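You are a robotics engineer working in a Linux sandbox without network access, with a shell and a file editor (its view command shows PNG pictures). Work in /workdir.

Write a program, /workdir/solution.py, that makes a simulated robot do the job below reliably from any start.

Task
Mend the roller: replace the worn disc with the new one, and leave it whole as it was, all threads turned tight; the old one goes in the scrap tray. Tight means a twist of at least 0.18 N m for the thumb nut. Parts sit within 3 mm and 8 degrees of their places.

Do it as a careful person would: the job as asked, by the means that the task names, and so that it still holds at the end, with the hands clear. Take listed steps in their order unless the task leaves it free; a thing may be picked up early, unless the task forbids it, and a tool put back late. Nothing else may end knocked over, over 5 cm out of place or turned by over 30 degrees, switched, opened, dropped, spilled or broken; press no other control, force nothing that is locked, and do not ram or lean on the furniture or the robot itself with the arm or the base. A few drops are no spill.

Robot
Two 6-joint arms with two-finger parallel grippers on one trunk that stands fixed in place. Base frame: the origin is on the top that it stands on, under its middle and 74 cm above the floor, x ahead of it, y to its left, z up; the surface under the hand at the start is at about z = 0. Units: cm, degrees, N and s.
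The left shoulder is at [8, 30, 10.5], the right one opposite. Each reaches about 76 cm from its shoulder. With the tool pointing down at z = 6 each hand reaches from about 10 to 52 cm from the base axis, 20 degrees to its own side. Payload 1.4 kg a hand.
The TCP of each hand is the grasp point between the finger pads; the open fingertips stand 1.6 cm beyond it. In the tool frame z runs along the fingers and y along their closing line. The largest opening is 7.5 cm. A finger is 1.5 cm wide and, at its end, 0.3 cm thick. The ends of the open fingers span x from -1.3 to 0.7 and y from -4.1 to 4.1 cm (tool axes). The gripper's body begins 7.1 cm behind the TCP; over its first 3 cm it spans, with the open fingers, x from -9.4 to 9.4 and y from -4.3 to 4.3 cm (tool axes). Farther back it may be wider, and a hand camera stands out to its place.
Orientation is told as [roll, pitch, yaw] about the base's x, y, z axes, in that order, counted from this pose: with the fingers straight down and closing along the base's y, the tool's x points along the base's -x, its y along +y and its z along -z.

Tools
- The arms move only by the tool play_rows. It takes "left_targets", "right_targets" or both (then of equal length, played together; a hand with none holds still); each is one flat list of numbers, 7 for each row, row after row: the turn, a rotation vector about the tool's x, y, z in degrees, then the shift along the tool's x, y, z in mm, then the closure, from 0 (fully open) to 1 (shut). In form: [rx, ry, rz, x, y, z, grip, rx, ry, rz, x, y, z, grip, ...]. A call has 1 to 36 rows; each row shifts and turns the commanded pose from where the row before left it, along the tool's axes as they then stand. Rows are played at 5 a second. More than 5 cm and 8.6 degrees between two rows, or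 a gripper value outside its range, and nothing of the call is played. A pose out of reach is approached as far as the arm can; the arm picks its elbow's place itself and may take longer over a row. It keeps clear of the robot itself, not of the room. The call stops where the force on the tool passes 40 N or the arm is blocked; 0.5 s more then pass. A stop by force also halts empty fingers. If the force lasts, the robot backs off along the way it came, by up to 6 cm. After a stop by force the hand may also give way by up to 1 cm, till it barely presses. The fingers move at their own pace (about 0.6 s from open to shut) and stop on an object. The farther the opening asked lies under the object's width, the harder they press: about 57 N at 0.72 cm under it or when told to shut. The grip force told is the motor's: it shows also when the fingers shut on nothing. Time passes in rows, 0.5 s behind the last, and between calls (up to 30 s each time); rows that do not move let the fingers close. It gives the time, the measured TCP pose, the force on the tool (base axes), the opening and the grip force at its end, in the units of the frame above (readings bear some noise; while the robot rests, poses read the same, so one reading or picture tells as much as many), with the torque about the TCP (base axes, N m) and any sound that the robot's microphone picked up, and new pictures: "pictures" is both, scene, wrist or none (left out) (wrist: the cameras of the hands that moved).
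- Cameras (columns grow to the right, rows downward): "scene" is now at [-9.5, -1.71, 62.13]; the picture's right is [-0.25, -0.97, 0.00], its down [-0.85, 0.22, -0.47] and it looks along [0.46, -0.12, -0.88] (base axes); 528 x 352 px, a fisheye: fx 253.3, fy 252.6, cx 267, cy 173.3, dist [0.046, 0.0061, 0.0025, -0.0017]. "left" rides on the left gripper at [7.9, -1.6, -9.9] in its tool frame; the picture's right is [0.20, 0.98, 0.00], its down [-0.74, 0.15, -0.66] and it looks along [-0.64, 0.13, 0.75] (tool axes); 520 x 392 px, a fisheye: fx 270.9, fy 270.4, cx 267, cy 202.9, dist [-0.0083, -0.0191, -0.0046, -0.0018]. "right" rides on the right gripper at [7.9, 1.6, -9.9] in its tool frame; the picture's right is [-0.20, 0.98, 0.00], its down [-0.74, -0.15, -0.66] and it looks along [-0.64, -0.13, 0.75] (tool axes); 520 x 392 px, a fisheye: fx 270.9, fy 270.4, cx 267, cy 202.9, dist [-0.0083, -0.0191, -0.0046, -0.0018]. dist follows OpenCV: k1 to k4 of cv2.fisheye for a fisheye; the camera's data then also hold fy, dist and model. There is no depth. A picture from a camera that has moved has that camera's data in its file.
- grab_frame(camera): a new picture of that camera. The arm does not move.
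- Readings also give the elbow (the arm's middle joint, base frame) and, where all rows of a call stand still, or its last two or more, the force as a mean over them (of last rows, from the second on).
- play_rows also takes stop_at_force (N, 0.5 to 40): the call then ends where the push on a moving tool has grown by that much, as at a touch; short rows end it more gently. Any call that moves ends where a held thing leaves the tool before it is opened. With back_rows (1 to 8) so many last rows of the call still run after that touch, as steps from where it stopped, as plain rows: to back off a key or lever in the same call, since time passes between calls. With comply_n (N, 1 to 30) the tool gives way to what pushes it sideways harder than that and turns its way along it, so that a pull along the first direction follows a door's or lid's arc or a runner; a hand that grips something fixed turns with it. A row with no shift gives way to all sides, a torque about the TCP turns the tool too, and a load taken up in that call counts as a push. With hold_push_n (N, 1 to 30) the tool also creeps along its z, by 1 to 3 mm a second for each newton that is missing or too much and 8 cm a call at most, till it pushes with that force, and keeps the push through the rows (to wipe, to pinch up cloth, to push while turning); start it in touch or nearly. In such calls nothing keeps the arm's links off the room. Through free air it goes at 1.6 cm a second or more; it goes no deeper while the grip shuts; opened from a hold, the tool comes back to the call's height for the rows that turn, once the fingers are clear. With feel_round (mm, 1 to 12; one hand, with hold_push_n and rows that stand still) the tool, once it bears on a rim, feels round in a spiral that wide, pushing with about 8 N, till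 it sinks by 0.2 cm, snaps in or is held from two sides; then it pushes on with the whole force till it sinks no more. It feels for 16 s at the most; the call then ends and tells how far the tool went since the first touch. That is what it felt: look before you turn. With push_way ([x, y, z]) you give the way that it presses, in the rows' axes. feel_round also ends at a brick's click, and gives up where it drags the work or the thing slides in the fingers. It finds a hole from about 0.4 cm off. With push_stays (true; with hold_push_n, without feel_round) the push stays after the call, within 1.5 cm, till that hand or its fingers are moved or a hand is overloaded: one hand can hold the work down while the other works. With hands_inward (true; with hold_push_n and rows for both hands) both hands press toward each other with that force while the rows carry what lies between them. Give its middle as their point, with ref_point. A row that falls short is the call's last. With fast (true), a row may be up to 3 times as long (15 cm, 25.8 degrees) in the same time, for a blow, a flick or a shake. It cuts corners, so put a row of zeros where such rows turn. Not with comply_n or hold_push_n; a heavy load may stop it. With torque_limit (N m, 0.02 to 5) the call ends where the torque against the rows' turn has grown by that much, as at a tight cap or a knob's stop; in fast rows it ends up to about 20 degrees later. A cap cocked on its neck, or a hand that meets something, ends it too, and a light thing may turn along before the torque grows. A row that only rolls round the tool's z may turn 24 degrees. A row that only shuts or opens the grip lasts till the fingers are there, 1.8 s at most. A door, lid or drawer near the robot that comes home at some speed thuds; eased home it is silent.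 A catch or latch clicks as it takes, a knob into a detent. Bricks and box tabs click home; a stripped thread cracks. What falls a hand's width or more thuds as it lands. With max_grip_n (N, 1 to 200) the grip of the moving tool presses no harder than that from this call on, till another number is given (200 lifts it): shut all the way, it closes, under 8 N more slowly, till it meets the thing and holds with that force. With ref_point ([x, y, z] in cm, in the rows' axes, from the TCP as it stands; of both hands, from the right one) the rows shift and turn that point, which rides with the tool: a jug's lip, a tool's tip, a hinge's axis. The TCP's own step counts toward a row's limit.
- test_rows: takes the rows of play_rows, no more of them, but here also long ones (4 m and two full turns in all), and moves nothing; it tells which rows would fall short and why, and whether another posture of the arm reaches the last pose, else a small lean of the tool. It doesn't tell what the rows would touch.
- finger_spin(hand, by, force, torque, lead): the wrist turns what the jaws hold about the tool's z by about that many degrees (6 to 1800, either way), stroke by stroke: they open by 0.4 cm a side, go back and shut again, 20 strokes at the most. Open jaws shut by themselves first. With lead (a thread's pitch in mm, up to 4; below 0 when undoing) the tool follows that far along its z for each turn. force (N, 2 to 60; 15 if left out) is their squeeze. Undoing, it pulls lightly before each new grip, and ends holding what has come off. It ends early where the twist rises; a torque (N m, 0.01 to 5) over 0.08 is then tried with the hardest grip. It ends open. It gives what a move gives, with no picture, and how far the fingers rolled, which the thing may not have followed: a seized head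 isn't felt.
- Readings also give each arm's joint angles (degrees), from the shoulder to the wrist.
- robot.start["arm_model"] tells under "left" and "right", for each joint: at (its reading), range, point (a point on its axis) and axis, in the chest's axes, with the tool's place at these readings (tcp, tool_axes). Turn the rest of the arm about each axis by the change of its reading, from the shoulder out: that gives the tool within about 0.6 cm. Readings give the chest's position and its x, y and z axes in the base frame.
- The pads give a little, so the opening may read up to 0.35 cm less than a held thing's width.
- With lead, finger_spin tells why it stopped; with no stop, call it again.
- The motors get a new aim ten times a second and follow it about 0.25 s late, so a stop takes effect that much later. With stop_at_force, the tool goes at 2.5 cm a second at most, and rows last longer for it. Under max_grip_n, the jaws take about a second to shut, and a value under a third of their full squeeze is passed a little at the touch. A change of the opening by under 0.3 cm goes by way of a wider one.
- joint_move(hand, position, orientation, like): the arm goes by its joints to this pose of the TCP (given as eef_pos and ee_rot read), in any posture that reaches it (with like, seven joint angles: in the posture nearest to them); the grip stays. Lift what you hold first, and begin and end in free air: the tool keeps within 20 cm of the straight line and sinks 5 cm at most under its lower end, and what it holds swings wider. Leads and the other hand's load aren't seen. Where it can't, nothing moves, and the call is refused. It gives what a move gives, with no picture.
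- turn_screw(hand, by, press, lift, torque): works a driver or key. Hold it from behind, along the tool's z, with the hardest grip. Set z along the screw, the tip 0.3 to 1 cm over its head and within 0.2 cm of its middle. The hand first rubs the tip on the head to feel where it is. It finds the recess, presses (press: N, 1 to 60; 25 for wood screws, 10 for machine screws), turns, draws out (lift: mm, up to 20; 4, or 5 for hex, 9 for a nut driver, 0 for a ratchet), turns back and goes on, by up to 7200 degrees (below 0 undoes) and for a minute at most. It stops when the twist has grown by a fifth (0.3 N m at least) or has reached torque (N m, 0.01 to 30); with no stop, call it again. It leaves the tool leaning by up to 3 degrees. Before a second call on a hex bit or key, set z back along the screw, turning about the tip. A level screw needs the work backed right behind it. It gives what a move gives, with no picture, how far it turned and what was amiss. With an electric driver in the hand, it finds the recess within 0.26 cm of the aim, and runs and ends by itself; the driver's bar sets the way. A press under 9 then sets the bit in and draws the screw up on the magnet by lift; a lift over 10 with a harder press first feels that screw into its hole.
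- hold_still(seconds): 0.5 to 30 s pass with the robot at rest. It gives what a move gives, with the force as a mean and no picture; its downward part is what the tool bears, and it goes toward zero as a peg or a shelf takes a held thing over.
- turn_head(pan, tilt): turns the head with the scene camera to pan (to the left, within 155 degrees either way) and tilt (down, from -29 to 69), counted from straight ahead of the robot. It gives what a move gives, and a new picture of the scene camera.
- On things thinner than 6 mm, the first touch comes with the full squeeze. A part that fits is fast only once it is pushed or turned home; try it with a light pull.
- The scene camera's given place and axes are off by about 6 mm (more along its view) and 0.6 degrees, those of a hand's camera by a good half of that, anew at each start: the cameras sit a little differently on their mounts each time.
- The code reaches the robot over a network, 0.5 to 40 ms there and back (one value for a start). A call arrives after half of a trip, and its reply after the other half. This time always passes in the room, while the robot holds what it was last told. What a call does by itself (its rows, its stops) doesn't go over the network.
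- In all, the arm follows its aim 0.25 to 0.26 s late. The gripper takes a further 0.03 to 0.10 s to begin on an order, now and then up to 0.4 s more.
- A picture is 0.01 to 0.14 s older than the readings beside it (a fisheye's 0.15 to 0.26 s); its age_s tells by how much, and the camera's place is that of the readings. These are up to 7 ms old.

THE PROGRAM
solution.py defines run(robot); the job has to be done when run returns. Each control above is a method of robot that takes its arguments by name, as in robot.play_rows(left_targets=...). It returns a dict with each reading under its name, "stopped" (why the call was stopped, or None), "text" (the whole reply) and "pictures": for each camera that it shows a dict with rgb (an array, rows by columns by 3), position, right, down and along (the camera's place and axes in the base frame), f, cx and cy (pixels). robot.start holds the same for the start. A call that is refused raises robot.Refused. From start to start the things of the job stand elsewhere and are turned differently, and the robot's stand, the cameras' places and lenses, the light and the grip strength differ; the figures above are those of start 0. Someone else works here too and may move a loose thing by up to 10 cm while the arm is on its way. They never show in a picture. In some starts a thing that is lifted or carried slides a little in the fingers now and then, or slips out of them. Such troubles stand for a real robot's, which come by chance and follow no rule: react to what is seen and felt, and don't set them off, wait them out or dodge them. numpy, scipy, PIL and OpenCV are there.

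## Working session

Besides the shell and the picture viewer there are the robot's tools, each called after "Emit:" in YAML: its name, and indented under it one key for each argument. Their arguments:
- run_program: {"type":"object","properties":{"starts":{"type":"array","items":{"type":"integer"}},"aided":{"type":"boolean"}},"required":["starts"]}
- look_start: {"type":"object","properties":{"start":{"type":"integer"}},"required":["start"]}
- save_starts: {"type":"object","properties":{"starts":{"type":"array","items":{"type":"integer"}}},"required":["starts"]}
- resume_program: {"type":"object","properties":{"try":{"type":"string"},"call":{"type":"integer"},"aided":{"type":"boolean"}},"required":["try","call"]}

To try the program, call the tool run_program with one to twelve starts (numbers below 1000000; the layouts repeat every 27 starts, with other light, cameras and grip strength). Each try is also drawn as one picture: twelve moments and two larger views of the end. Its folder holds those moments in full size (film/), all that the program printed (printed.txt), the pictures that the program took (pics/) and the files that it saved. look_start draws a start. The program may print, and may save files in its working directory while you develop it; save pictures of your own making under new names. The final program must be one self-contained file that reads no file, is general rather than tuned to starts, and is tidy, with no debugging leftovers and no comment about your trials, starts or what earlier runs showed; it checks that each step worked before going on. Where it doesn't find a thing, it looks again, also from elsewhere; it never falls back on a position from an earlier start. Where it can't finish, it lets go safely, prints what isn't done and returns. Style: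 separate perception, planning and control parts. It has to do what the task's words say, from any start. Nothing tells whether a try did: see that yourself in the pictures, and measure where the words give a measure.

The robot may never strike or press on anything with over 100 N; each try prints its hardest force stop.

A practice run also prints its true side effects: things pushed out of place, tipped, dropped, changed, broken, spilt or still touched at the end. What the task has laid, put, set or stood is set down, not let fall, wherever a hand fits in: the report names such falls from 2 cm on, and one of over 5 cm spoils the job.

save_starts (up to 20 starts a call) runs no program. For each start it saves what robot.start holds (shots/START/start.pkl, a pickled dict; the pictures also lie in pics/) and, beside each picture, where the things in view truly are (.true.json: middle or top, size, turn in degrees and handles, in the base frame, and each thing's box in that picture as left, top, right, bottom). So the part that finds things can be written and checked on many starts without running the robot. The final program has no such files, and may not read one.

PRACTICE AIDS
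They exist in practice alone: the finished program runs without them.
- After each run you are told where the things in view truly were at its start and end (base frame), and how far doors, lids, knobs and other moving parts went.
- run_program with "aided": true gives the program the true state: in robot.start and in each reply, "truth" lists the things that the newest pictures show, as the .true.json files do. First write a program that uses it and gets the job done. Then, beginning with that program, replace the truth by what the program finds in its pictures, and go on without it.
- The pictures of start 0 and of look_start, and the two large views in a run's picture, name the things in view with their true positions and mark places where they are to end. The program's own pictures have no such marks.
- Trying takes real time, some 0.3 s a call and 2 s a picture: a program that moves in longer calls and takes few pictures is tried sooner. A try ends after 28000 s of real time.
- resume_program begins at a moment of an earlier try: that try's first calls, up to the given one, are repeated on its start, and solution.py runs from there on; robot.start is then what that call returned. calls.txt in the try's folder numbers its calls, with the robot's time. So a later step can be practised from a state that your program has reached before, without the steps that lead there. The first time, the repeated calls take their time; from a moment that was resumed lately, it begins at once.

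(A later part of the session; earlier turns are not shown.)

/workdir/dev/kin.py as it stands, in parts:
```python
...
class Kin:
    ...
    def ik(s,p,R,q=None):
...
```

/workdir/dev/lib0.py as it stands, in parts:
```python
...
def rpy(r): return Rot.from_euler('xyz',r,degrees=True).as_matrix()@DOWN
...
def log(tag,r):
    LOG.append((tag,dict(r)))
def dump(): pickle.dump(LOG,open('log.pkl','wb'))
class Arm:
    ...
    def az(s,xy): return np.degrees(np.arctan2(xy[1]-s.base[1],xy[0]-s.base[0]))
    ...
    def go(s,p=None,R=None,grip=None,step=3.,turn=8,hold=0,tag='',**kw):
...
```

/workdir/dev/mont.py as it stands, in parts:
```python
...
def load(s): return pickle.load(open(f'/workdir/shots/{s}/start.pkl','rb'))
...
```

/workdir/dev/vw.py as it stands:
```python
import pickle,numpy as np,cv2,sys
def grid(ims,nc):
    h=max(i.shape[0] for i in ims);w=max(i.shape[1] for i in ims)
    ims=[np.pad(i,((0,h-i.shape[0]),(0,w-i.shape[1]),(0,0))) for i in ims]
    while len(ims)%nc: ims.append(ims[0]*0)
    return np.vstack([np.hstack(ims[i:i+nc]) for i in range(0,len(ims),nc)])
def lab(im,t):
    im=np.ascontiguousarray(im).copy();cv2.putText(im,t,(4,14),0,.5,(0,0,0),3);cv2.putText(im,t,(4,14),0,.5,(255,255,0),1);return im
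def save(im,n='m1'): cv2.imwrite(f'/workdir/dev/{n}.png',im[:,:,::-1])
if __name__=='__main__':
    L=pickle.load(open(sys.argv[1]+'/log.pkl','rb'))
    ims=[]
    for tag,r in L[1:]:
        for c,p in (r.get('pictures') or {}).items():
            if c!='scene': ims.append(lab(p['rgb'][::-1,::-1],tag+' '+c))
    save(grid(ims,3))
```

View /workdir/dev/m1.png

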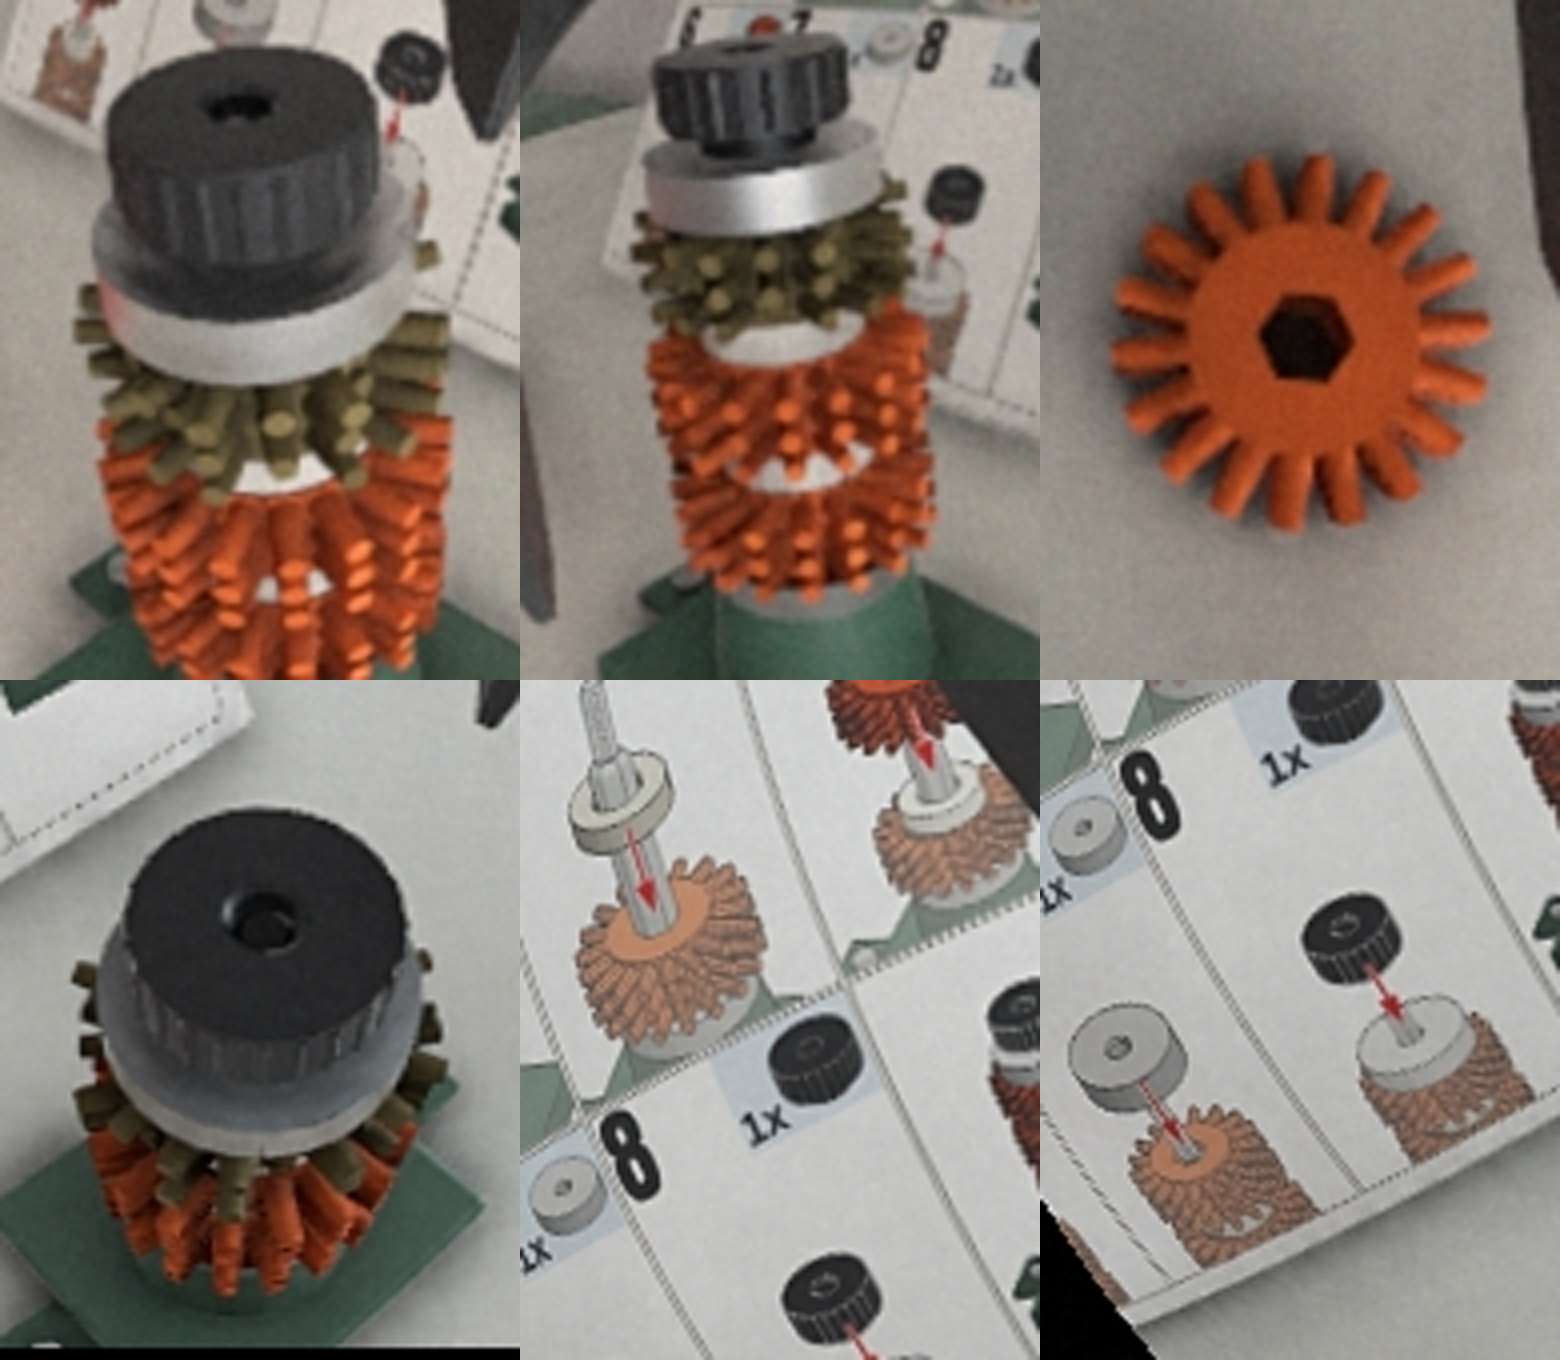

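```bash
cd /workdir; cat > dev/cam.py <<'E'
import numpy as np,cv2
class Cam:
    def __init__(s,p):
        s.rgb=p['rgb'];s.p=np.array(p['position'],float);s.R=np.array([p['right'],p['down'],p['along']],float).T
        s.f=np.array([p['f'],p['fy']]);s.c=np.array([p['cx'],p['cy']]);s.k=np.array(p['dist'])
    def pc(s,X):
        X=np.asarray(X,float);r=np.hypot(X[...,0],X[...,1])+1e-12;t=np.arctan2(r,X[...,2]);t2=t*t
        d=t*(1+t2*(s.k[0]+t2*(s.k[1]+t2*(s.k[2]+t2*s.k[3]))))
        return X[...,:2]*(d/r)[...,None]*s.f+s.c
    def proj(s,X): return s.pc((np.asarray(X,float)-s.p)@s.R)
    def rc(s,uv):
        m=(np.asarray(uv,float)-s.c)/s.f;d=np.linalg.norm(m,axis=-1)+1e-12;t=d.copy()
        for _ in range(12):
            t2=t*t;t=d/(1+t2*(s.k[0]+t2*(s.k[1]+t2*(s.k[2]+t2*s.k[3]))))
        return np.concatenate([m*(np.sin(t)/d)[...,None],np.cos(t)[...,None]],-1)
    def ray(s,uv): return s.rc(uv)@s.R.T
    def onz(s,uv,z):
        d=s.ray(uv);return s.p+d*((z-s.p[2])/d[...,2])[...,None]
def circ(c,z,r,n=60):
    a=np.linspace(0,2*np.pi,n);return np.c_[c[0]+r*np.cos(a),c[1]+r*np.sin(a),np.full(n,z)]
def draw(im,uv,z,col=(0,255,0),off=(0,0)):
    cv2.polylines(im,[np.round(((uv-off+.5)*z-.5)*16).astype(np.int32)],False,col,1,cv2.LINE_AA,4)
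E
cat > dev/z2.py <<'E'
import sys;sys.path.insert(0,'/workdir/dev')
from vw import *
from cam import *
L=dict(pickle.load(open('runs/003_start0/log.pkl','rb')))
ims=[]
for tag,c in [('v1','right'),('v3','right'),('d2','right'),('leaf','left'),('l1','left'),('l2','left')]:
    C=Cam(L[tag]['pictures'][c]);im=C.rgb.copy()
    for z,r in[(15.4,1.65),(12.6,2.15),(5,2.8),(1,2)]: draw(im,C.proj(circ((26,3),z,r)),1)
    draw(im,C.proj(circ((15.9,-19.4),2,2.8)),1)
    ims.append(im[::-1,::-1])
save(grid(ims,3))
print(L['l2']['truth'])
E
python3 dev/z2.py | cut -c1-600
```

```text
[{'name': 'disc', 'centre': [26.0, 3.0, 6.0], 'size': [5.5, 5.6, 2.0], 'yaw': -90.0, 'tilt': 0, 'foot_top_z': [5.0, 7.0]}, {'name': 'disc', 'centre': [26.0, 3.0, 8.8], 'size': [5.5, 5.6, 2.0], 'yaw': -90.0, 'tilt': 0, 'foot_top_z': [7.8, 9.8]}, {'name': 'nylon spacer', 'centre': [26.0, 3.0, 10.2], 'size': [3.1, 3.1, 0.8], 'yaw': -90.0, 'tilt': 0, 'foot_top_z': [9.8, 10.6]}, {'name': 'disc', 'centre': [15.9, -19.4, 1.0], 'size': [5.5, 5.6, 2.0], 'yaw': 29.0, 'tilt': 0, 'foot_top_z': [0.0, 2.0]}, {'name': 'end flange', 'centre': [26.0, 3.0, 13.1], 'size': [4.3, 4.3, 1.0], 'yaw': -90.0, 'tilt': 0
```

View /workdir/dev/m1.png

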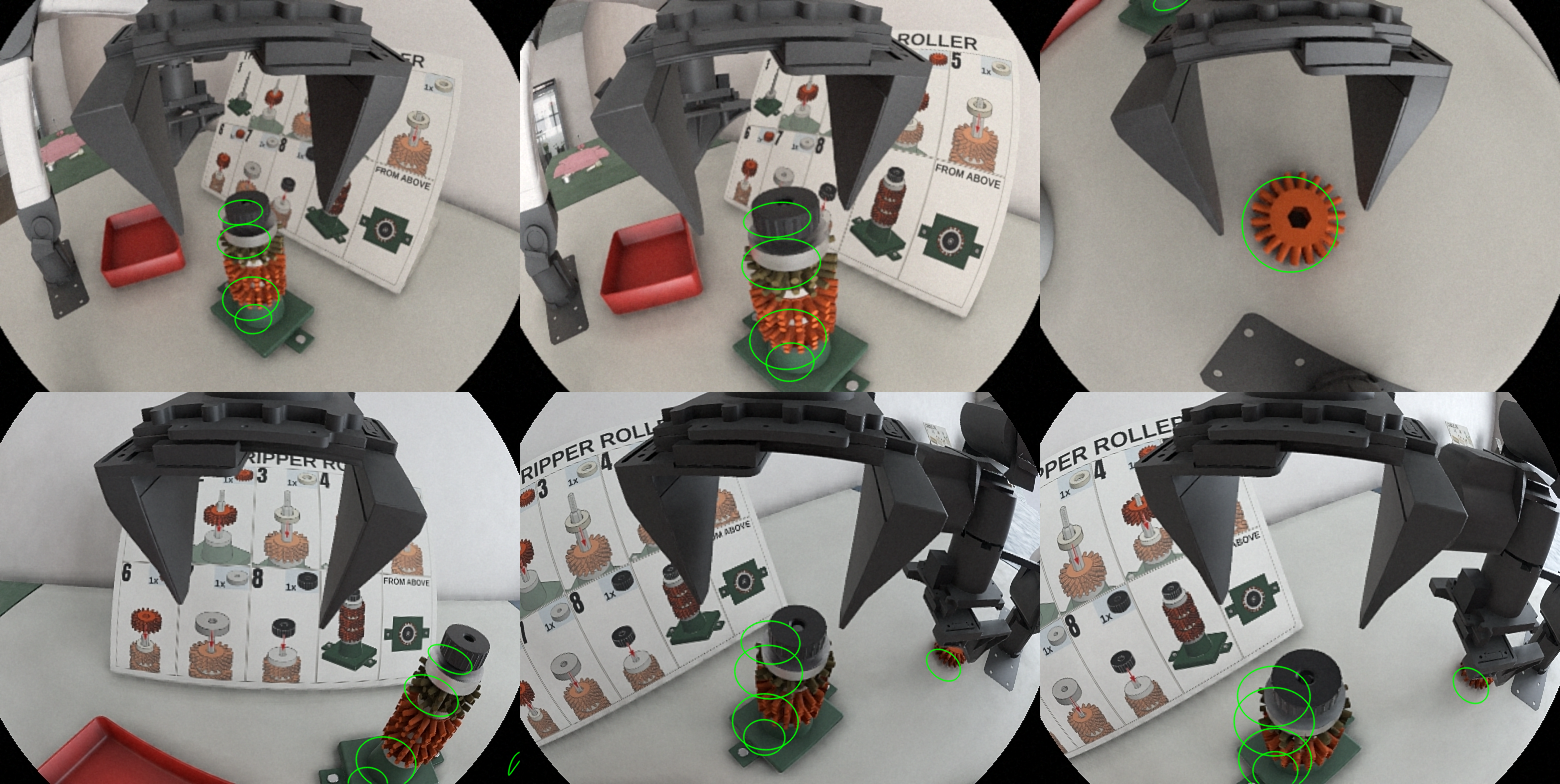

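```bash
cd /workdir; cat > dev/e2.py <<'E'
def run(robot):
    log('start',robot.start)
    T=robot.start['truth']
    rol=np.array([t for t in T if t['name']=='thumb nut'][0]['centre'][:2])
    disc=np.array([t for t in T if t['name']=='disc' and t['centre'][2]<2][0]['centre'][:2])
    arms=[Arm(robot,'left'),Arm(robot,'right')]
    def pose(A,back,side,z,pitch,dy,c=rol):
        K=Kin(robot.start,A.side);a=A.az(c);u=np.array([np.cos(np.radians(a+dy)),np.sin(np.radians(a+dy))]);v=np.array([-u[1],u[0]])
        p=np.r_[c-back*u+side*v,z]
        while pitch<70:
            R=rpy([0,-pitch,a+dy]);q,e=K.ik(p,R)
            if e<.01 and q[3]<85 and q[2]>30:break
            pitch+=2
        return p,R
    for A in arms:
        home=A.cp.copy()
        A.go([30,home[1]*.8,16],rpy([0,-15,0]),tag='up')
        pic=dict(hold=1,pictures='wrist')
        A.go(*pose(A,10,0,16,25,0),tag='far0',**pic)
        A.go(grip=.5,tag='far.5',hold=3,pictures='wrist')
        A.go(grip=1,tag='far1',hold=3,pictures='wrist')
        A.go(*pose(A,10,0,9,15,0),grip=0,tag='low',**pic)
        A.go(*pose(A,8,0,20,25,0),tag='mid',**pic)
        A.go(*pose(A,4,0,20,25,35),tag='mid+',**pic)
        A.go(*pose(A,4,0,20,25,-35),tag='mid-',**pic)
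        A.go(*pose(A,0,0,19.5,22,-50),tag='top-',**pic)
        A.go(*pose(A,0,0,19.5,22,0),tag='top0a',**pic)
        A.go(*pose(A,0,0,19.5,22,50),tag='top+',**pic)
        A.go(*pose(A,0,0,19.5,22,0),tag='top0b',**pic)
        p,R=pose(A,3,0,21,30,0)
        for d in ([0,2,0],[0,-2,0],[2,0,0],[-2,0,0],[0,0,1.5],[0,0,-1.5]):
            A.go(p+R@np.array(d),R);A.go(p,R,tag='hys',**pic)
        A.go(*pose(A,13,0,15,25,0),tag='obs',**pic)
    L,R=arms
    R.go(*pose(R,0,0,19.5,22,0),tag='x')
    log('watch',robot.grab_frame(camera='left'))
    R.go(*pose(R,0,0,19.5,22,-20),grip=1,tag='x')
    log('watch',robot.grab_frame(camera='left'))
    R.go(*pose(R,13,0,19,25,0),grip=0)
    R.go(*pose(R,0,0,14,20,0,disc))
    R.go(*pose(R,0,0,6,20,0,disc),tag='disc',hold=1,pictures='both')
    dump()
E
(cat dev/lib0.py; sed -n '5,/^if __name/p' dev/kin.py | head -n -1; cat dev/e2.py) > solution.py; sed -i 's/^def dump(): pickle.dump(LOG,open(.log.pkl.,.wb.))/&/' solution.py
```

```text
(no output)
```

Emit:
run_program:
  starts: [11,15,17,21]
  aided: true

```text
start 11: the program ran to its end; ended at 73 s after 57 calls; force stops 0; side effects: none; picture: runs/004_start11/film.png
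truly, at the start (base frame, cm): disc middle [26.0, 3.0, 6.0], turned -90.0 degrees; disc middle [26.0, 3.0, 8.8], turned -90.0 degrees; disc middle [28.6, -14.1, 1.0], turned -131.0 degrees; end flange middle [26.0, 3.0, 13.1], turned -90.0 degrees; thumb nut middle [26.0, 3.0, 14.5], turned -90.0 degrees; worn disc middle [26.0, 3.0, 11.6], turned -90.0 degrees; roll scrap top [28.2, 29.9, 0.4], turned -63.0 degrees; scrap tray middle [28.2, 29.9, 1.8], turned -63.0 degrees; roller leaflet middle [49.5, -10.7, 13.3], turned -97.0 degrees
truly, at the end (base frame, cm): disc middle [26.0, 3.0, 6.0], turned -90.0 degrees; nylon spacer middle [26.0, 3.0, 7.4], turned -90.0 degrees; disc middle [26.0, 3.0, 8.8], turned -90.0 degrees; nylon spacer middle [26.0, 3.0, 10.2], turned -90.0 degrees; disc middle [23.6, -8.3, 1.0], turned -120.0 degrees; end flange middle [26.0, 3.0, 13.1], turned -90.0 degrees; thumb nut middle [26.0, 3.0, 14.5], turned -90.0 degrees; worn disc middle [26.0, 3.0, 11.6], turned -90.0 degrees; roll scrap top [28.2, 29.9, 0.4], turned -63.0 degrees; roller leaflet middle [49.5, -10.7, 13.3], turned -97.0 degrees; scrap tray middle [28.2, 29.9, 1.8], turned -63.0 degrees
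.02, 0.02, 0.0] w 7.49 0.0 None
right  t59.8 cmd [25.34  1.92 22.  ] [ -0.   -30.    58.78] read [25.44  1.65 22.12] [  0.2 -30.3  58.4] q [58.4  6.6  0.  77.9 65.3 89.8  0. ] F [-0.7, -1.9, -2.1] T [0.01, 0.0, -0.01] w 7.49 0.1 None
right hys t60.8 cmd [24.45  0.43 21.  ] [ -0.   -30.    58.78] read [24.51  0.22 21.06] [  0.2 -29.8  58.5] q [58.4  2.5  0.  84.6 63.1 89.8  0. ] F [-0.1, 0.4, 1.3] T [-0.02, -0.01, 0.0] w 7.49 0.1 None
right  t61.5 cmd [24.83  1.08 19.7 ] [ -0.   -30.    58.78] read [24.8   0.84 20.04] [  0.2 -30.4  58.5] q [58.6  2.8  0.  87.  59.8 89.8  0. ] F [0.6, -0.1, 1.2] T [-0.01, -0.04, -0.01] w 7.49 0.1 None
right hys t62.4 cmd [24.45  0.43 21.  ] [ -0.   -30.    58.78] read [24.5   0.32 20.57] [  0.2 -29.6  58.5] q [58.5  2.5  0.  85.8 62.1 89.8  0. ] F [0.1, 0.5, -0.7] T [-0.01, 0.0, 0.01] w 7.49 0.1 None
right  t63.1 cmd [24.06 -0.21 22.3 ] [ -0.   -30.    58.78] read [24.18 -0.29 21.94] [  0.2 -29.9  58.5] q [58.4  1.6  0.  83.5 65.  89.8  0. ] F [1.2, 1.5, 1.5] T [0.05, -0.01, -0.05] w 7.49 0.2 None
right hys t64.0 cmd [24.45  0.43 21.  ] [ -0.   -30.    58.78] read [24.41  0.18 21.32] [  0.2 -30.5  58.5] q [58.5  1.7  0.  85.  62.7 89.8  0. ] F [-0.5, -0.7, -0.4] T [0.02, 0.02, -0.01] w 7.49 0.0 None
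right obs t65.5 cmd [19.26 -8.12 15.  ] [  0.   -25.    58.78] read [19.38 -8.07 15.07] [  0.2 -24.8  58.5] q [ 58.5 -16.4   0.  113.5  58.1  89.8   0. ] F [-0.7, 0.4, 1.1] T [-0.02, 0.01, -0.03] w 7.49 0.0 None
right x t67.1 cmd [26.   3.  19.5] [  0.   -22.    58.78] read [25.91  2.7  19.52] [  0.2 -22.4  58.6] q [58.6 15.6  0.  70.9 71.1 89.8  0. ] F [-1.6, -2.0, -1.6] T [0.03, -0.01, 0.0] w 7.49 0.0 None
right x t68.2 cmd [26.   3.  19.5] [  0.   -22.    38.78] read [25.99  2.88 19.58] [  0.4 -22.4  39.1] q [59.7 16.8  0.  69.  73.  97.3 19.2] F [-0.3, -1.5, -1.1] T [-0.02, -0.03, 0.05] w 0.0 43.6 None
right  t69.8 cmd [19.26 -8.12 19.  ] [  0.   -25.    58.78] read [19.18 -7.99 19.07] [ -0.  -24.9  58.5] q [ 59.1 -14.9   0.  103.2  66.8  90.3   0.6] F [0.7, 1.1, 0.9] T [-0.02, -0.01, -0.02] w 7.49 0.1 None
right  t71.3 cmd [ 28.6 -14.1  14. ] [ -0.   -20.    35.13] read [ 28.52 -14.06  14.36] [  0.2 -20.5  35.5] q [ 35.2  -8.4   0.  108.1  59.8  89.7  -0.3] F [-0.2, 0.6, 0.2] T [0.02, 0.01, 0.02] w 7.49 0.1 None
right disc t72.7 cmd [ 28.6 -14.1   6. ] [ -0.   -20.    35.13] read [ 28.57 -13.99   6.13] [  0.1 -20.5  35.4] q [ 35.3  -6.4   0.  125.3  40.7  89.8  -0.1] F [0.8, 0.4, 0.2] T [-0.03, -0.01, -0.02] w 7.49 0.1 None

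start 15: the program ran to its end; ended at 74 s after 57 calls; force stops 0; side effects: none; picture: runs/004_start15/film.png
truly, at the start (base frame, cm): disc middle [31.0, -2.0, 6.0], turned -90.0 degrees; disc middle [31.0, -2.0, 8.8], turned -90.0 degrees; disc middle [25.8, -25.1, 1.0], turned -157.0 degrees; end flange middle [31.0, -2.0, 13.1], turned -90.0 degrees; thumb nut middle [31.0, -2.0, 14.5], turned -90.0 degrees; worn disc middle [31.0, -2.0, 11.6], turned -90.0 degrees; roll scrap top [26.2, 19.2, 0.4], turned -114.0 degrees; scrap tray middle [26.2, 19.2, 1.8], turned -114.0 degrees; roller leaflet middle [54.3, 0.2, 13.3], turned -97.0 degrees
truly, at the end (base frame, cm): disc middle [31.0, -2.0, 6.0], turned -90.0 degrees; nylon spacer middle [31.0, -2.0, 7.4], turned -90.0 degrees; disc middle [31.0, -2.0, 8.8], turned -90.0 degrees; nylon spacer middle [31.0, -2.0, 10.2], turned -90.0 degrees; disc middle [25.8, -25.1, 1.0], turned -157.0 degrees; end flange middle [31.0, -2.0, 13.1], turned -90.0 degrees; thumb nut middle [31.0, -2.0, 14.5], turned -90.0 degrees; worn disc middle [31.0, -2.0, 11.6], turned -90.0 degrees; roll scrap top [26.2, 19.2, 0.4], turned -114.0 degrees; scrap tray middle [26.2, 19.2, 1.8], turned -114.0 degrees; roller leaflet middle [54.3, 0.2, 13.3], turned -97.0 degrees
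0.3] F [-0.5, -0.9, 0.2] T [0.02, 0.02, 0.03] w 7.5 0.0 None
right  t61.0 cmd [30.16 -2.95 22.  ] [  0.   -30.    48.24] read [30.12 -3.13 21.99] [  0.1 -30.3  48.3] q [48.   4.1  0.  80.9 64.7 89.7 -0.3] F [-1.0, -0.9, -1.2] T [0.0, 0.0, 0.0] w 7.5 0.1 None
right hys t61.9 cmd [29.   -4.24 21.  ] [  0.   -30.    48.24] read [29.   -4.34 20.86] [  0.2 -29.7  48.3] q [48.   0.4  0.  87.2 62.8 89.7 -0.2] F [0.4, 0.2, 0.6] T [0.01, 0.01, 0.03] w 7.5 0.0 None
right  t62.6 cmd [29.5  -3.68 19.7 ] [  0.   -30.    48.24] read [29.38 -3.93 19.99] [  0.2 -30.3  48.3] q [48.   0.4  0.  89.5 59.8 89.7 -0.3] F [0.6, 0.4, 0.1] T [-0.03, -0.02, 0.0] w 7.5 0.0 None
right hys t63.5 cmd [29.   -4.24 21.  ] [  0.   -30.    48.24] read [29.03 -4.32 20.67] [  0.2 -29.6  48.3] q [48.   0.4  0.  87.6 62.5 89.7 -0.3] F [0.0, 0.1, -0.3] T [0.0, 0.0, 0.0] w 7.5 0.1 None
right  t64.3 cmd [28.5 -4.8 22.3] [  0.   -30.    48.24] read [28.53 -4.79 22.08] [  0.1 -29.9  48.3] q [48.1 -0.4  0.  85.2 65.4 89.8 -0.2] F [0.4, -0.5, -0.4] T [0.03, -0.04, 0.03] w 7.5 0.1 None
right hys t65.2 cmd [29.   -4.24 21.  ] [  0.   -30.    48.24] read [28.95 -4.38 21.3 ] [  0.1 -30.4  48.3] q [48.  -0.2  0.  87.1 62.7 89.7 -0.2] F [0.5, 0.4, 0.6] T [0.01, 0.03, -0.02] w 7.5 0.0 None
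right obs t66.7 cmd [ 22.34 -11.7   15.  ] [  0.   -25.    48.24] read [ 22.09 -11.71  15.04] [  0.1 -24.9  48.3] q [ 48.7 -19.4   0.  115.7  58.8  90.1   0.3] F [0.2, 0.1, 0.8] T [-0.01, 0.0, 0.0] w 7.5 0.0 None
right x t68.3 cmd [31.  -2.  19.5] [ -0.   -22.    48.24] read [30.75 -2.16 19.52] [  0.1 -22.5  48.5] q [48.3 13.   0.  74.2 70.3 89.9 -0.1] F [-1.2, -2.0, -2.2] T [0.02, -0.04, 0.03] w 7.5 0.1 None
right x t69.4 cmd [31.  -2.  19.5] [ -0.   -22.    28.24] read [30.98 -2.09 19.61] [  0.2 -22.2  28.3] q [49.3 14.5  0.  71.9 72.6 97.6 19.5] F [-2.1, -0.8, -1.7] T [0.04, 0.03, 0.05] w 0.0 37.9 None
right  t71.0 cmd [ 22.34 -11.7   19.  ] [  0.   -25.    48.24] read [ 22.55 -11.51  19.16] [  0.2 -25.1  47.9] q [ 48.1 -16.8   0.  104.5  67.3  89.9   0.2] F [1.6, 0.3, 0.6] T [0.01, -0.02, -0.01] w 7.5 0.0 None
right  t72.5 cmd [ 25.8 -25.1  14. ] [ -0.  -20.   13.9] read [ 25.66 -25.05  14.29] [  0.2 -20.1  13.9] q [ 14.  -24.1   0.  119.3  64.7  89.9   0.1] F [1.1, 0.7, 0.8] T [0.0, 0.02, -0.05] w 7.5 0.0 None
right disc t73.8 cmd [ 25.8 -25.1   6. ] [ -0.  -20.   13.9] read [ 25.75 -25.11   6.24] [  0.1 -20.3  13.7] q [ 13.8 -23.9   0.  137.6  46.1  90.    0.1] F [-0.2, 0.9, -0.3] T [-0.04, 0.02, 0.0] w 7.5 0.1 None

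start 17: the program ran to its end; ended at 73 s after 57 calls; force stops 0; side effects: none; picture: runs/004_start17/film.png
truly, at the start (base frame, cm): disc middle [26.0, -2.0, 6.0], turned -90.0 degrees; disc middle [26.0, -2.0, 8.8], turned -90.0 degrees; disc middle [28.1, -22.7, 1.0], turned 170.0 degrees; end flange middle [26.0, -2.0, 13.1], turned -90.0 degrees; thumb nut middle [26.0, -2.0, 14.5], turned -90.0 degrees; worn disc middle [26.0, -2.0, 11.6], turned -90.0 degrees; roll scrap top [22.7, 17.1, 0.4], turned -83.0 degrees; scrap tray middle [22.7, 17.1, 1.8], turned -83.0 degrees; roller leaflet middle [44.7, 0.3, 13.3], turned -87.0 degrees
truly, at the end (base frame, cm): disc middle [26.0, -2.0, 6.0], turned -90.0 degrees; nylon spacer middle [26.0, -2.0, 7.4], turned -90.0 degrees; disc middle [26.0, -2.0, 8.8], turned -90.0 degrees; nylon spacer middle [26.0, -2.0, 10.2], turned -90.0 degrees; disc middle [28.1, -22.7, 1.0], turned 170.0 degrees; end flange middle [26.0, -2.0, 13.1], turned -90.0 degrees; thumb nut middle [26.0, -2.0, 14.5], turned -90.0 degrees; worn disc middle [26.0, -2.0, 11.6], turned -90.0 degrees; roll scrap top [22.7, 17.1, 0.4], turned -83.0 degrees; scrap tray middle [22.7, 17.1, 1.8], turned -83.0 degrees; roller leaflet middle [44.5, 0.1, 13.3], turned -87.0 degrees
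 -0.03, -0.03] w 7.5 0.0 None
right  t60.5 cmd [25.26 -3.03 22.  ] [ -0.   -30.    54.46] read [25.24 -3.2  21.85] [  0.3 -30.3  54.4] q [54.2 -2.7  0.  88.1 64.3 89.6 -0.2] F [-0.5, -0.6, -2.0] T [0.01, -0.05, -0.02] w 7.5 0.2 None
right hys t61.4 cmd [24.26 -4.44 21.  ] [ -0.   -30.    54.46] read [24.29 -4.45 20.96] [  0.3 -29.8  54.4] q [54.2 -6.2  0.  93.3 63.1 89.6 -0.2] F [-0.2, 0.3, 0.7] T [-0.01, 0.02, -0.01] w 7.5 0.1 None
right  t62.2 cmd [24.69 -3.83 19.7 ] [ -0.   -30.    54.46] read [24.63 -3.9  19.93] [  0.2 -30.2  54.4] q [54.3 -5.8  0.  95.5 60.1 89.7 -0.1] F [-0.7, -0.6, -1.5] T [-0.04, 0.01, -0.01] w 7.5 0.0 None
right hys t63.2 cmd [24.26 -4.44 21.  ] [ -0.   -30.    54.46] read [24.34 -4.4  20.74] [  0.3 -29.6  54.4] q [54.2 -6.   0.  93.6 62.8 89.6 -0.2] F [0.7, -1.0, -1.1] T [0.02, 0.0, -0.01] w 7.5 0.0 None
right  t63.9 cmd [23.82 -5.05 22.3 ] [ -0.   -30.    54.46] read [24.05 -4.9  22.13] [  0.3 -29.8  54.4] q [54.1 -6.4  0.  90.6 66.  89.6 -0.3] F [0.0, -1.8, -1.2] T [-0.02, 0.01, -0.01] w 7.5 0.0 None
right hys t64.8 cmd [24.26 -4.44 21.  ] [ -0.   -30.    54.46] read [24.21 -4.39 21.22] [  0.2 -30.2  54.4] q [54.5 -6.4  0.  93.  63.3 89.8  0. ] F [-0.4, -0.2, 1.2] T [-0.04, 0.02, 0.0] w 7.5 0.1 None
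right obs t66.3 cmd [ 18.44 -12.58  15.  ] [  0.   -25.    54.46] read [ 18.45 -12.62  15.14] [  0.2 -24.9  54.3] q [ 54.2 -26.    0.  119.4  61.6  89.8   0. ] F [-0.1, 0.9, 0.8] T [0.04, 0.01, -0.04] w 7.5 0.1 None
right x t67.9 cmd [26.  -2.  19.5] [ -0.   -22.    54.46] read [26.07 -2.14 19.28] [  0.1 -22.1  54.4] q [54.2  6.5  0.  82.4 69.  89.8 -0.2] F [-0.8, -1.4, -1.7] T [0.02, -0.01, -0.01] w 7.5 0.0 None
right x t69.0 cmd [26.  -2.  19.5] [  0.   -22.    34.46] read [26.03 -2.04 19.37] [ -0.1 -22.2  34.7] q [55.7  7.4  0.  81.  70.8 97.8 19.6] F [-0.1, -2.0, -1.7] T [0.04, 0.0, 0.02] w 0.0 37.5 None
right  t70.6 cmd [ 18.44 -12.58  19.  ] [  0.   -25.    54.46] read [ 18.4  -12.26  19.18] [ -0.1 -25.1  54.3] q [ 55.3 -23.4   0.  108.5  69.7  90.5   0.9] F [-0.4, 0.2, 1.3] T [0.0, -0.01, -0.03] w 7.5 0.1 None
right  t72.1 cmd [ 28.1 -22.7  14. ] [  0.   -20.    18.28] read [ 27.84 -22.61  14.16] [ -0.2 -19.9  18.8] q [ 18.8 -17.9   0.  115.6  62.3  90.2   0. ] F [-0.5, 0.0, -2.0] T [0.02, 0.04, 0.04] w 7.5 0.2 None
right disc t73.4 cmd [ 28.1 -22.7   6. ] [  0.   -20.    18.28] read [ 27.87 -22.75   6.42] [ -0.1 -20.2  18.2] q [ 18.4 -17.1   0.  132.9  44.1  90.2   0.2] F [0.0, -0.7, 0.8] T [0.0, 0.02, -0.02] w 7.5 0.0 None

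start 21: the program ran to its end; ended at 74 s after 57 calls; force stops 0; side effects: none; picture: runs/004_start21/film.png
truly, at the start (base frame, cm): disc middle [26.0, -7.0, 6.0], turned -90.0 degrees; disc middle [26.0, -7.0, 8.8], turned -90.0 degrees; disc middle [25.9, -30.9, 1.0], turned 152.0 degrees; end flange middle [26.0, -7.0, 13.1], turned -90.0 degrees; thumb nut middle [26.0, -7.0, 14.5], turned -90.0 degrees; worn disc middle [26.0, -7.0, 11.6], turned -90.0 degrees; roll scrap top [20.2, 14.2, 0.4], turned -115.0 degrees; scrap tray middle [20.2, 14.2, 1.8], turned -115.0 degrees; roller leaflet middle [48.7, -3.4, 13.3], turned -81.0 degrees
truly, at the end (base frame, cm): disc middle [26.0, -7.0, 6.0], turned -90.0 degrees; nylon spacer middle [26.0, -7.0, 7.4], turned -90.0 degrees; disc middle [26.0, -7.0, 8.8], turned -90.0 degrees; nylon spacer middle [26.0, -7.0, 10.2], turned -90.0 degrees; disc middle [25.9, -30.9, 1.0], turned 152.0 degrees; end flange middle [26.0, -7.0, 13.1], turned -90.0 degrees; thumb nut middle [26.0, -7.0, 14.5], turned -90.0 degrees; worn disc middle [26.0, -7.0, 11.6], turned -90.0 degrees; roll scrap top [20.2, 14.2, 0.4], turned -115.0 degrees; scrap tray middle [20.2, 14.2, 1.8], turned -115.0 degrees; roller leaflet middle [48.7, -3.4, 13.3], turned -81.0 degrees
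[25.17 -7.96 22.  ] [ -0.   -30.    48.99] read [24.85 -8.42 21.62] [  0.1 -30.3  50.1] q [ 48.6 -12.1   0.   96.7  65.   89.1  -1.3] F [0.3, 0.6, -0.7] T [0.0, -0.01, 0.01] w 7.52 0.1 None
right hys t61.9 cmd [24.03 -9.26 21.  ] [ -0.   -30.    48.99] read [23.71 -9.55 20.72] [  0.1 -29.7  50.1] q [ 48.8 -15.4   0.  101.2  64.5  89.2  -1.1] F [1.3, -0.4, 0.4] T [-0.02, 0.03, -0.02] w 7.52 0.0 None
right  t62.6 cmd [24.52 -8.7  19.7 ] [ -0.   -30.    48.99] read [24.14 -9.1  19.65] [  0.1 -30.3  50.1] q [ 48.8 -15.3   0.  103.7  61.3  89.3  -1.1] F [0.3, 0.9, 0.6] T [-0.01, 0.01, -0.02] w 7.52 0.1 None
right hys t63.5 cmd [24.03 -9.26 21.  ] [ -0.   -30.    48.99] read [23.78 -9.54 20.56] [  0.1 -29.7  50. ] q [ 48.7 -15.3   0.  101.4  64.3  89.3  -1.1] F [-0.3, 0.1, 0.4] T [-0.03, -0.01, -0.03] w 7.52 0.1 None
right  t64.3 cmd [23.54 -9.83 22.3 ] [ -0.   -30.    48.99] read [ 23.27 -10.15  22.03] [  0.1 -30.   49.9] q [ 48.7 -16.2   0.   98.5  67.7  89.3  -1. ] F [-0.1, 0.4, 0.9] T [-0.02, 0.01, -0.03] w 7.52 0.2 None
right hys t65.2 cmd [24.03 -9.26 21.  ] [ -0.   -30.    48.99] read [23.65 -9.67 21.14] [  0.1 -30.3  50. ] q [ 48.7 -15.9   0.  100.7  64.9  89.3  -1.1] F [-0.4, 0.1, 0.2] T [0.01, 0.01, -0.03] w 7.52 0.0 None
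right obs t66.7 cmd [ 17.47 -16.81  15.  ] [  0.   -25.    48.99] read [ 17.42 -16.95  15.13] [  0.2 -25.4  49.7] q [ 48.5 -35.4   0.  123.7  66.3  89.3  -1.1] F [0.1, 0.1, 0.5] T [0.02, -0.01, -0.03] w 7.52 0.0 None
right x t68.3 cmd [26.  -7.  19.5] [  0.   -22.    48.99] read [25.52 -7.64 19.28] [  0.3 -22.6  50.2] q [48.6 -4.1  0.  93.4 68.2 89.1 -1.5] F [0.5, -1.1, -1.1] T [0.02, -0.01, 0.02] w 7.52 0.0 None
right x t69.4 cmd [26.  -7.  19.5] [  0.   -22.    28.99] read [25.7  -7.56 19.3 ] [  0.4 -22.1  29.9] q [49.9 -2.8  0.  91.9 69.9 97.  18.7] F [-0.7, 0.5, -0.8] T [0.0, 0.01, 0.06] w 0.0 32.8 None
right  t71.0 cmd [ 17.47 -16.81  19.  ] [  0.   -25.    48.99] read [ 17.27 -17.08  18.92] [  0.1 -25.3  49.7] q [ 48.6 -32.9   0.  113.6  74.   89.5  -1. ] F [0.3, 0.2, 0.5] T [0.02, -0.05, -0.02] w 7.48 0.0 None
right  t72.9 cmd [ 25.9 -30.9  14. ] [ -0.   -20.    -2.59] read [ 25.87 -31.21  13.61] [  0.2 -19.5  -0.7] q [ -3.9 -24.6   0.  121.   64.1  88.7  -3. ] F [-0.9, 0.4, -1.8] T [0.03, 0.01, 0.01] w 7.48 0.1 None
right disc t74.3 cmd [ 25.9 -30.9   6. ] [ -0.   -20.    -2.59] read [ 26.25 -31.23   5.83] [  0.3 -20.2  -1.3] q [ -4.  -23.8   0.  138.4  45.2  88.7  -2.5] F [0.5, -0.1, 0.9] T [0.01, 0.01, 0.04] w 7.48 0.0 None
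```

```bash
ls /workdir/runs
```

```text
003_start0
004_start11
004_start15
004_start17
004_start21
```

```bash
cd /workdir; cat > dev/z3.py <<'E'
import sys;sys.path.insert(0,'/workdir/dev')
from vw import *
for s in (11,15,17,21):
    L=pickle.load(open(f'runs/004_start{s}/log.pkl','rb'))
    for i,(tag,r) in enumerate(L):
        for l in r['text'].split('\n'):
            if not l.startswith(('time','left_','right_','chest','head','truth','left joints allow','right joints allow')): print(s,i,tag,l[:260])
        if s==17 and 'cmd' in r and np.linalg.norm(r[r['cmd'][0]+'_ft_force'])>3.5: print(i,tag,r['cmd'][0],r[r['cmd'][0]+'_ft_force'])
L=pickle.load(open(f'runs/004_start17/log.pkl','rb'))
ims=[]
for tag,r in L[1:]:
    for c,p in (r.get('pictures') or {}).items():
        if (c=='left' and tag in('far.5','far1','low','mid-','top+','watch')) or tag=='disc': ims.append(lab(p['rgb'][::-1,::-1] if c!='scene' else p['rgb'],tag+' '+c))
save(grid(ims,3))
print([r for t,r in L if t=='watch'][0].keys())
E
python3 dev/z3.py
```

```text
11 52 watch taken
11 54 watch taken
15 52 watch taken
15 54 watch taken
17 52 watch taken
17 54 watch taken
21 44  right hand out of reach, approached as far as the arm can: row 1 (row 1: the arm would meet the other arm; short by 0.6 cm and 0.0 degrees)
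21 52 watch taken
21 54 watch taken
dict_keys(['stopped', 'text', 'taken', 'truth', 'pictures'])
```

View /workdir/dev/m1.png

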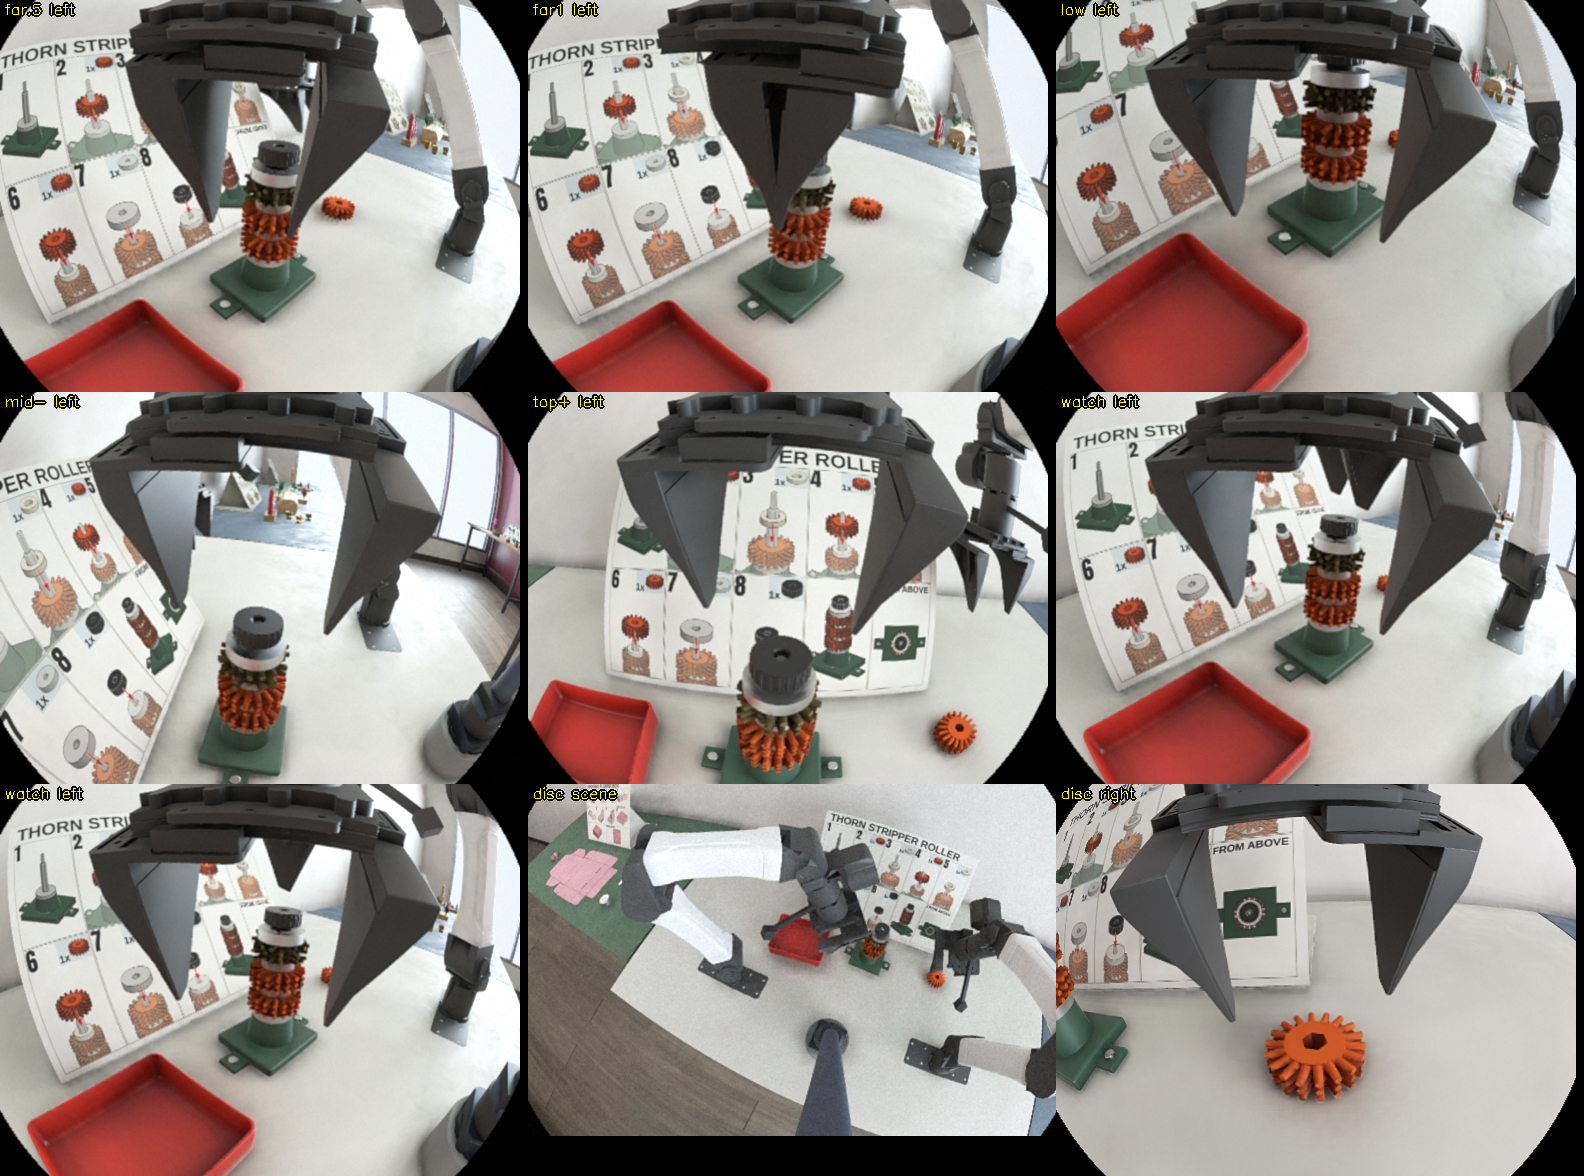

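```bash
cd /workdir; cat > dev/z4.py <<'E'
import sys;sys.path.insert(0,'/workdir/dev')
from vw import *
from cam import *
L=pickle.load(open(f'runs/004_start17/log.pkl','rb'))
ims=[]
for tag,r in L[1:]:
    for c,p in (r.get('pictures') or {}).items():
        if (c,tag) in (('left','low'),('left','mid-'),('right','low')):
            C=Cam(p);u=C.proj([26,-2,2.]);x,y=int(519-u[0]),min(int(391-u[1]),392-60)
            im=C.rgb[::-1,::-1][y-60:y+60,x-80:x+80]
            im=(255*(im/255.)**.7).astype(np.uint8)
            print(tag,c,x-80,y-60)
            ims.append(cv2.resize(im,None,fx=5,fy=5,interpolation=cv2.INTER_CUBIC))
        if (c,tag)==('right','disc'):
            im=p['rgb'][::-1,::-1][210:330,180:340];ims.append(cv2.resize(im,None,fx=5,fy=5,interpolation=cv2.INTER_CUBIC))
save(grid(ims,2))
E
python3 dev/z4.py
```

```text
low left 188 140
mid- left 166 272
low right 152 137
```

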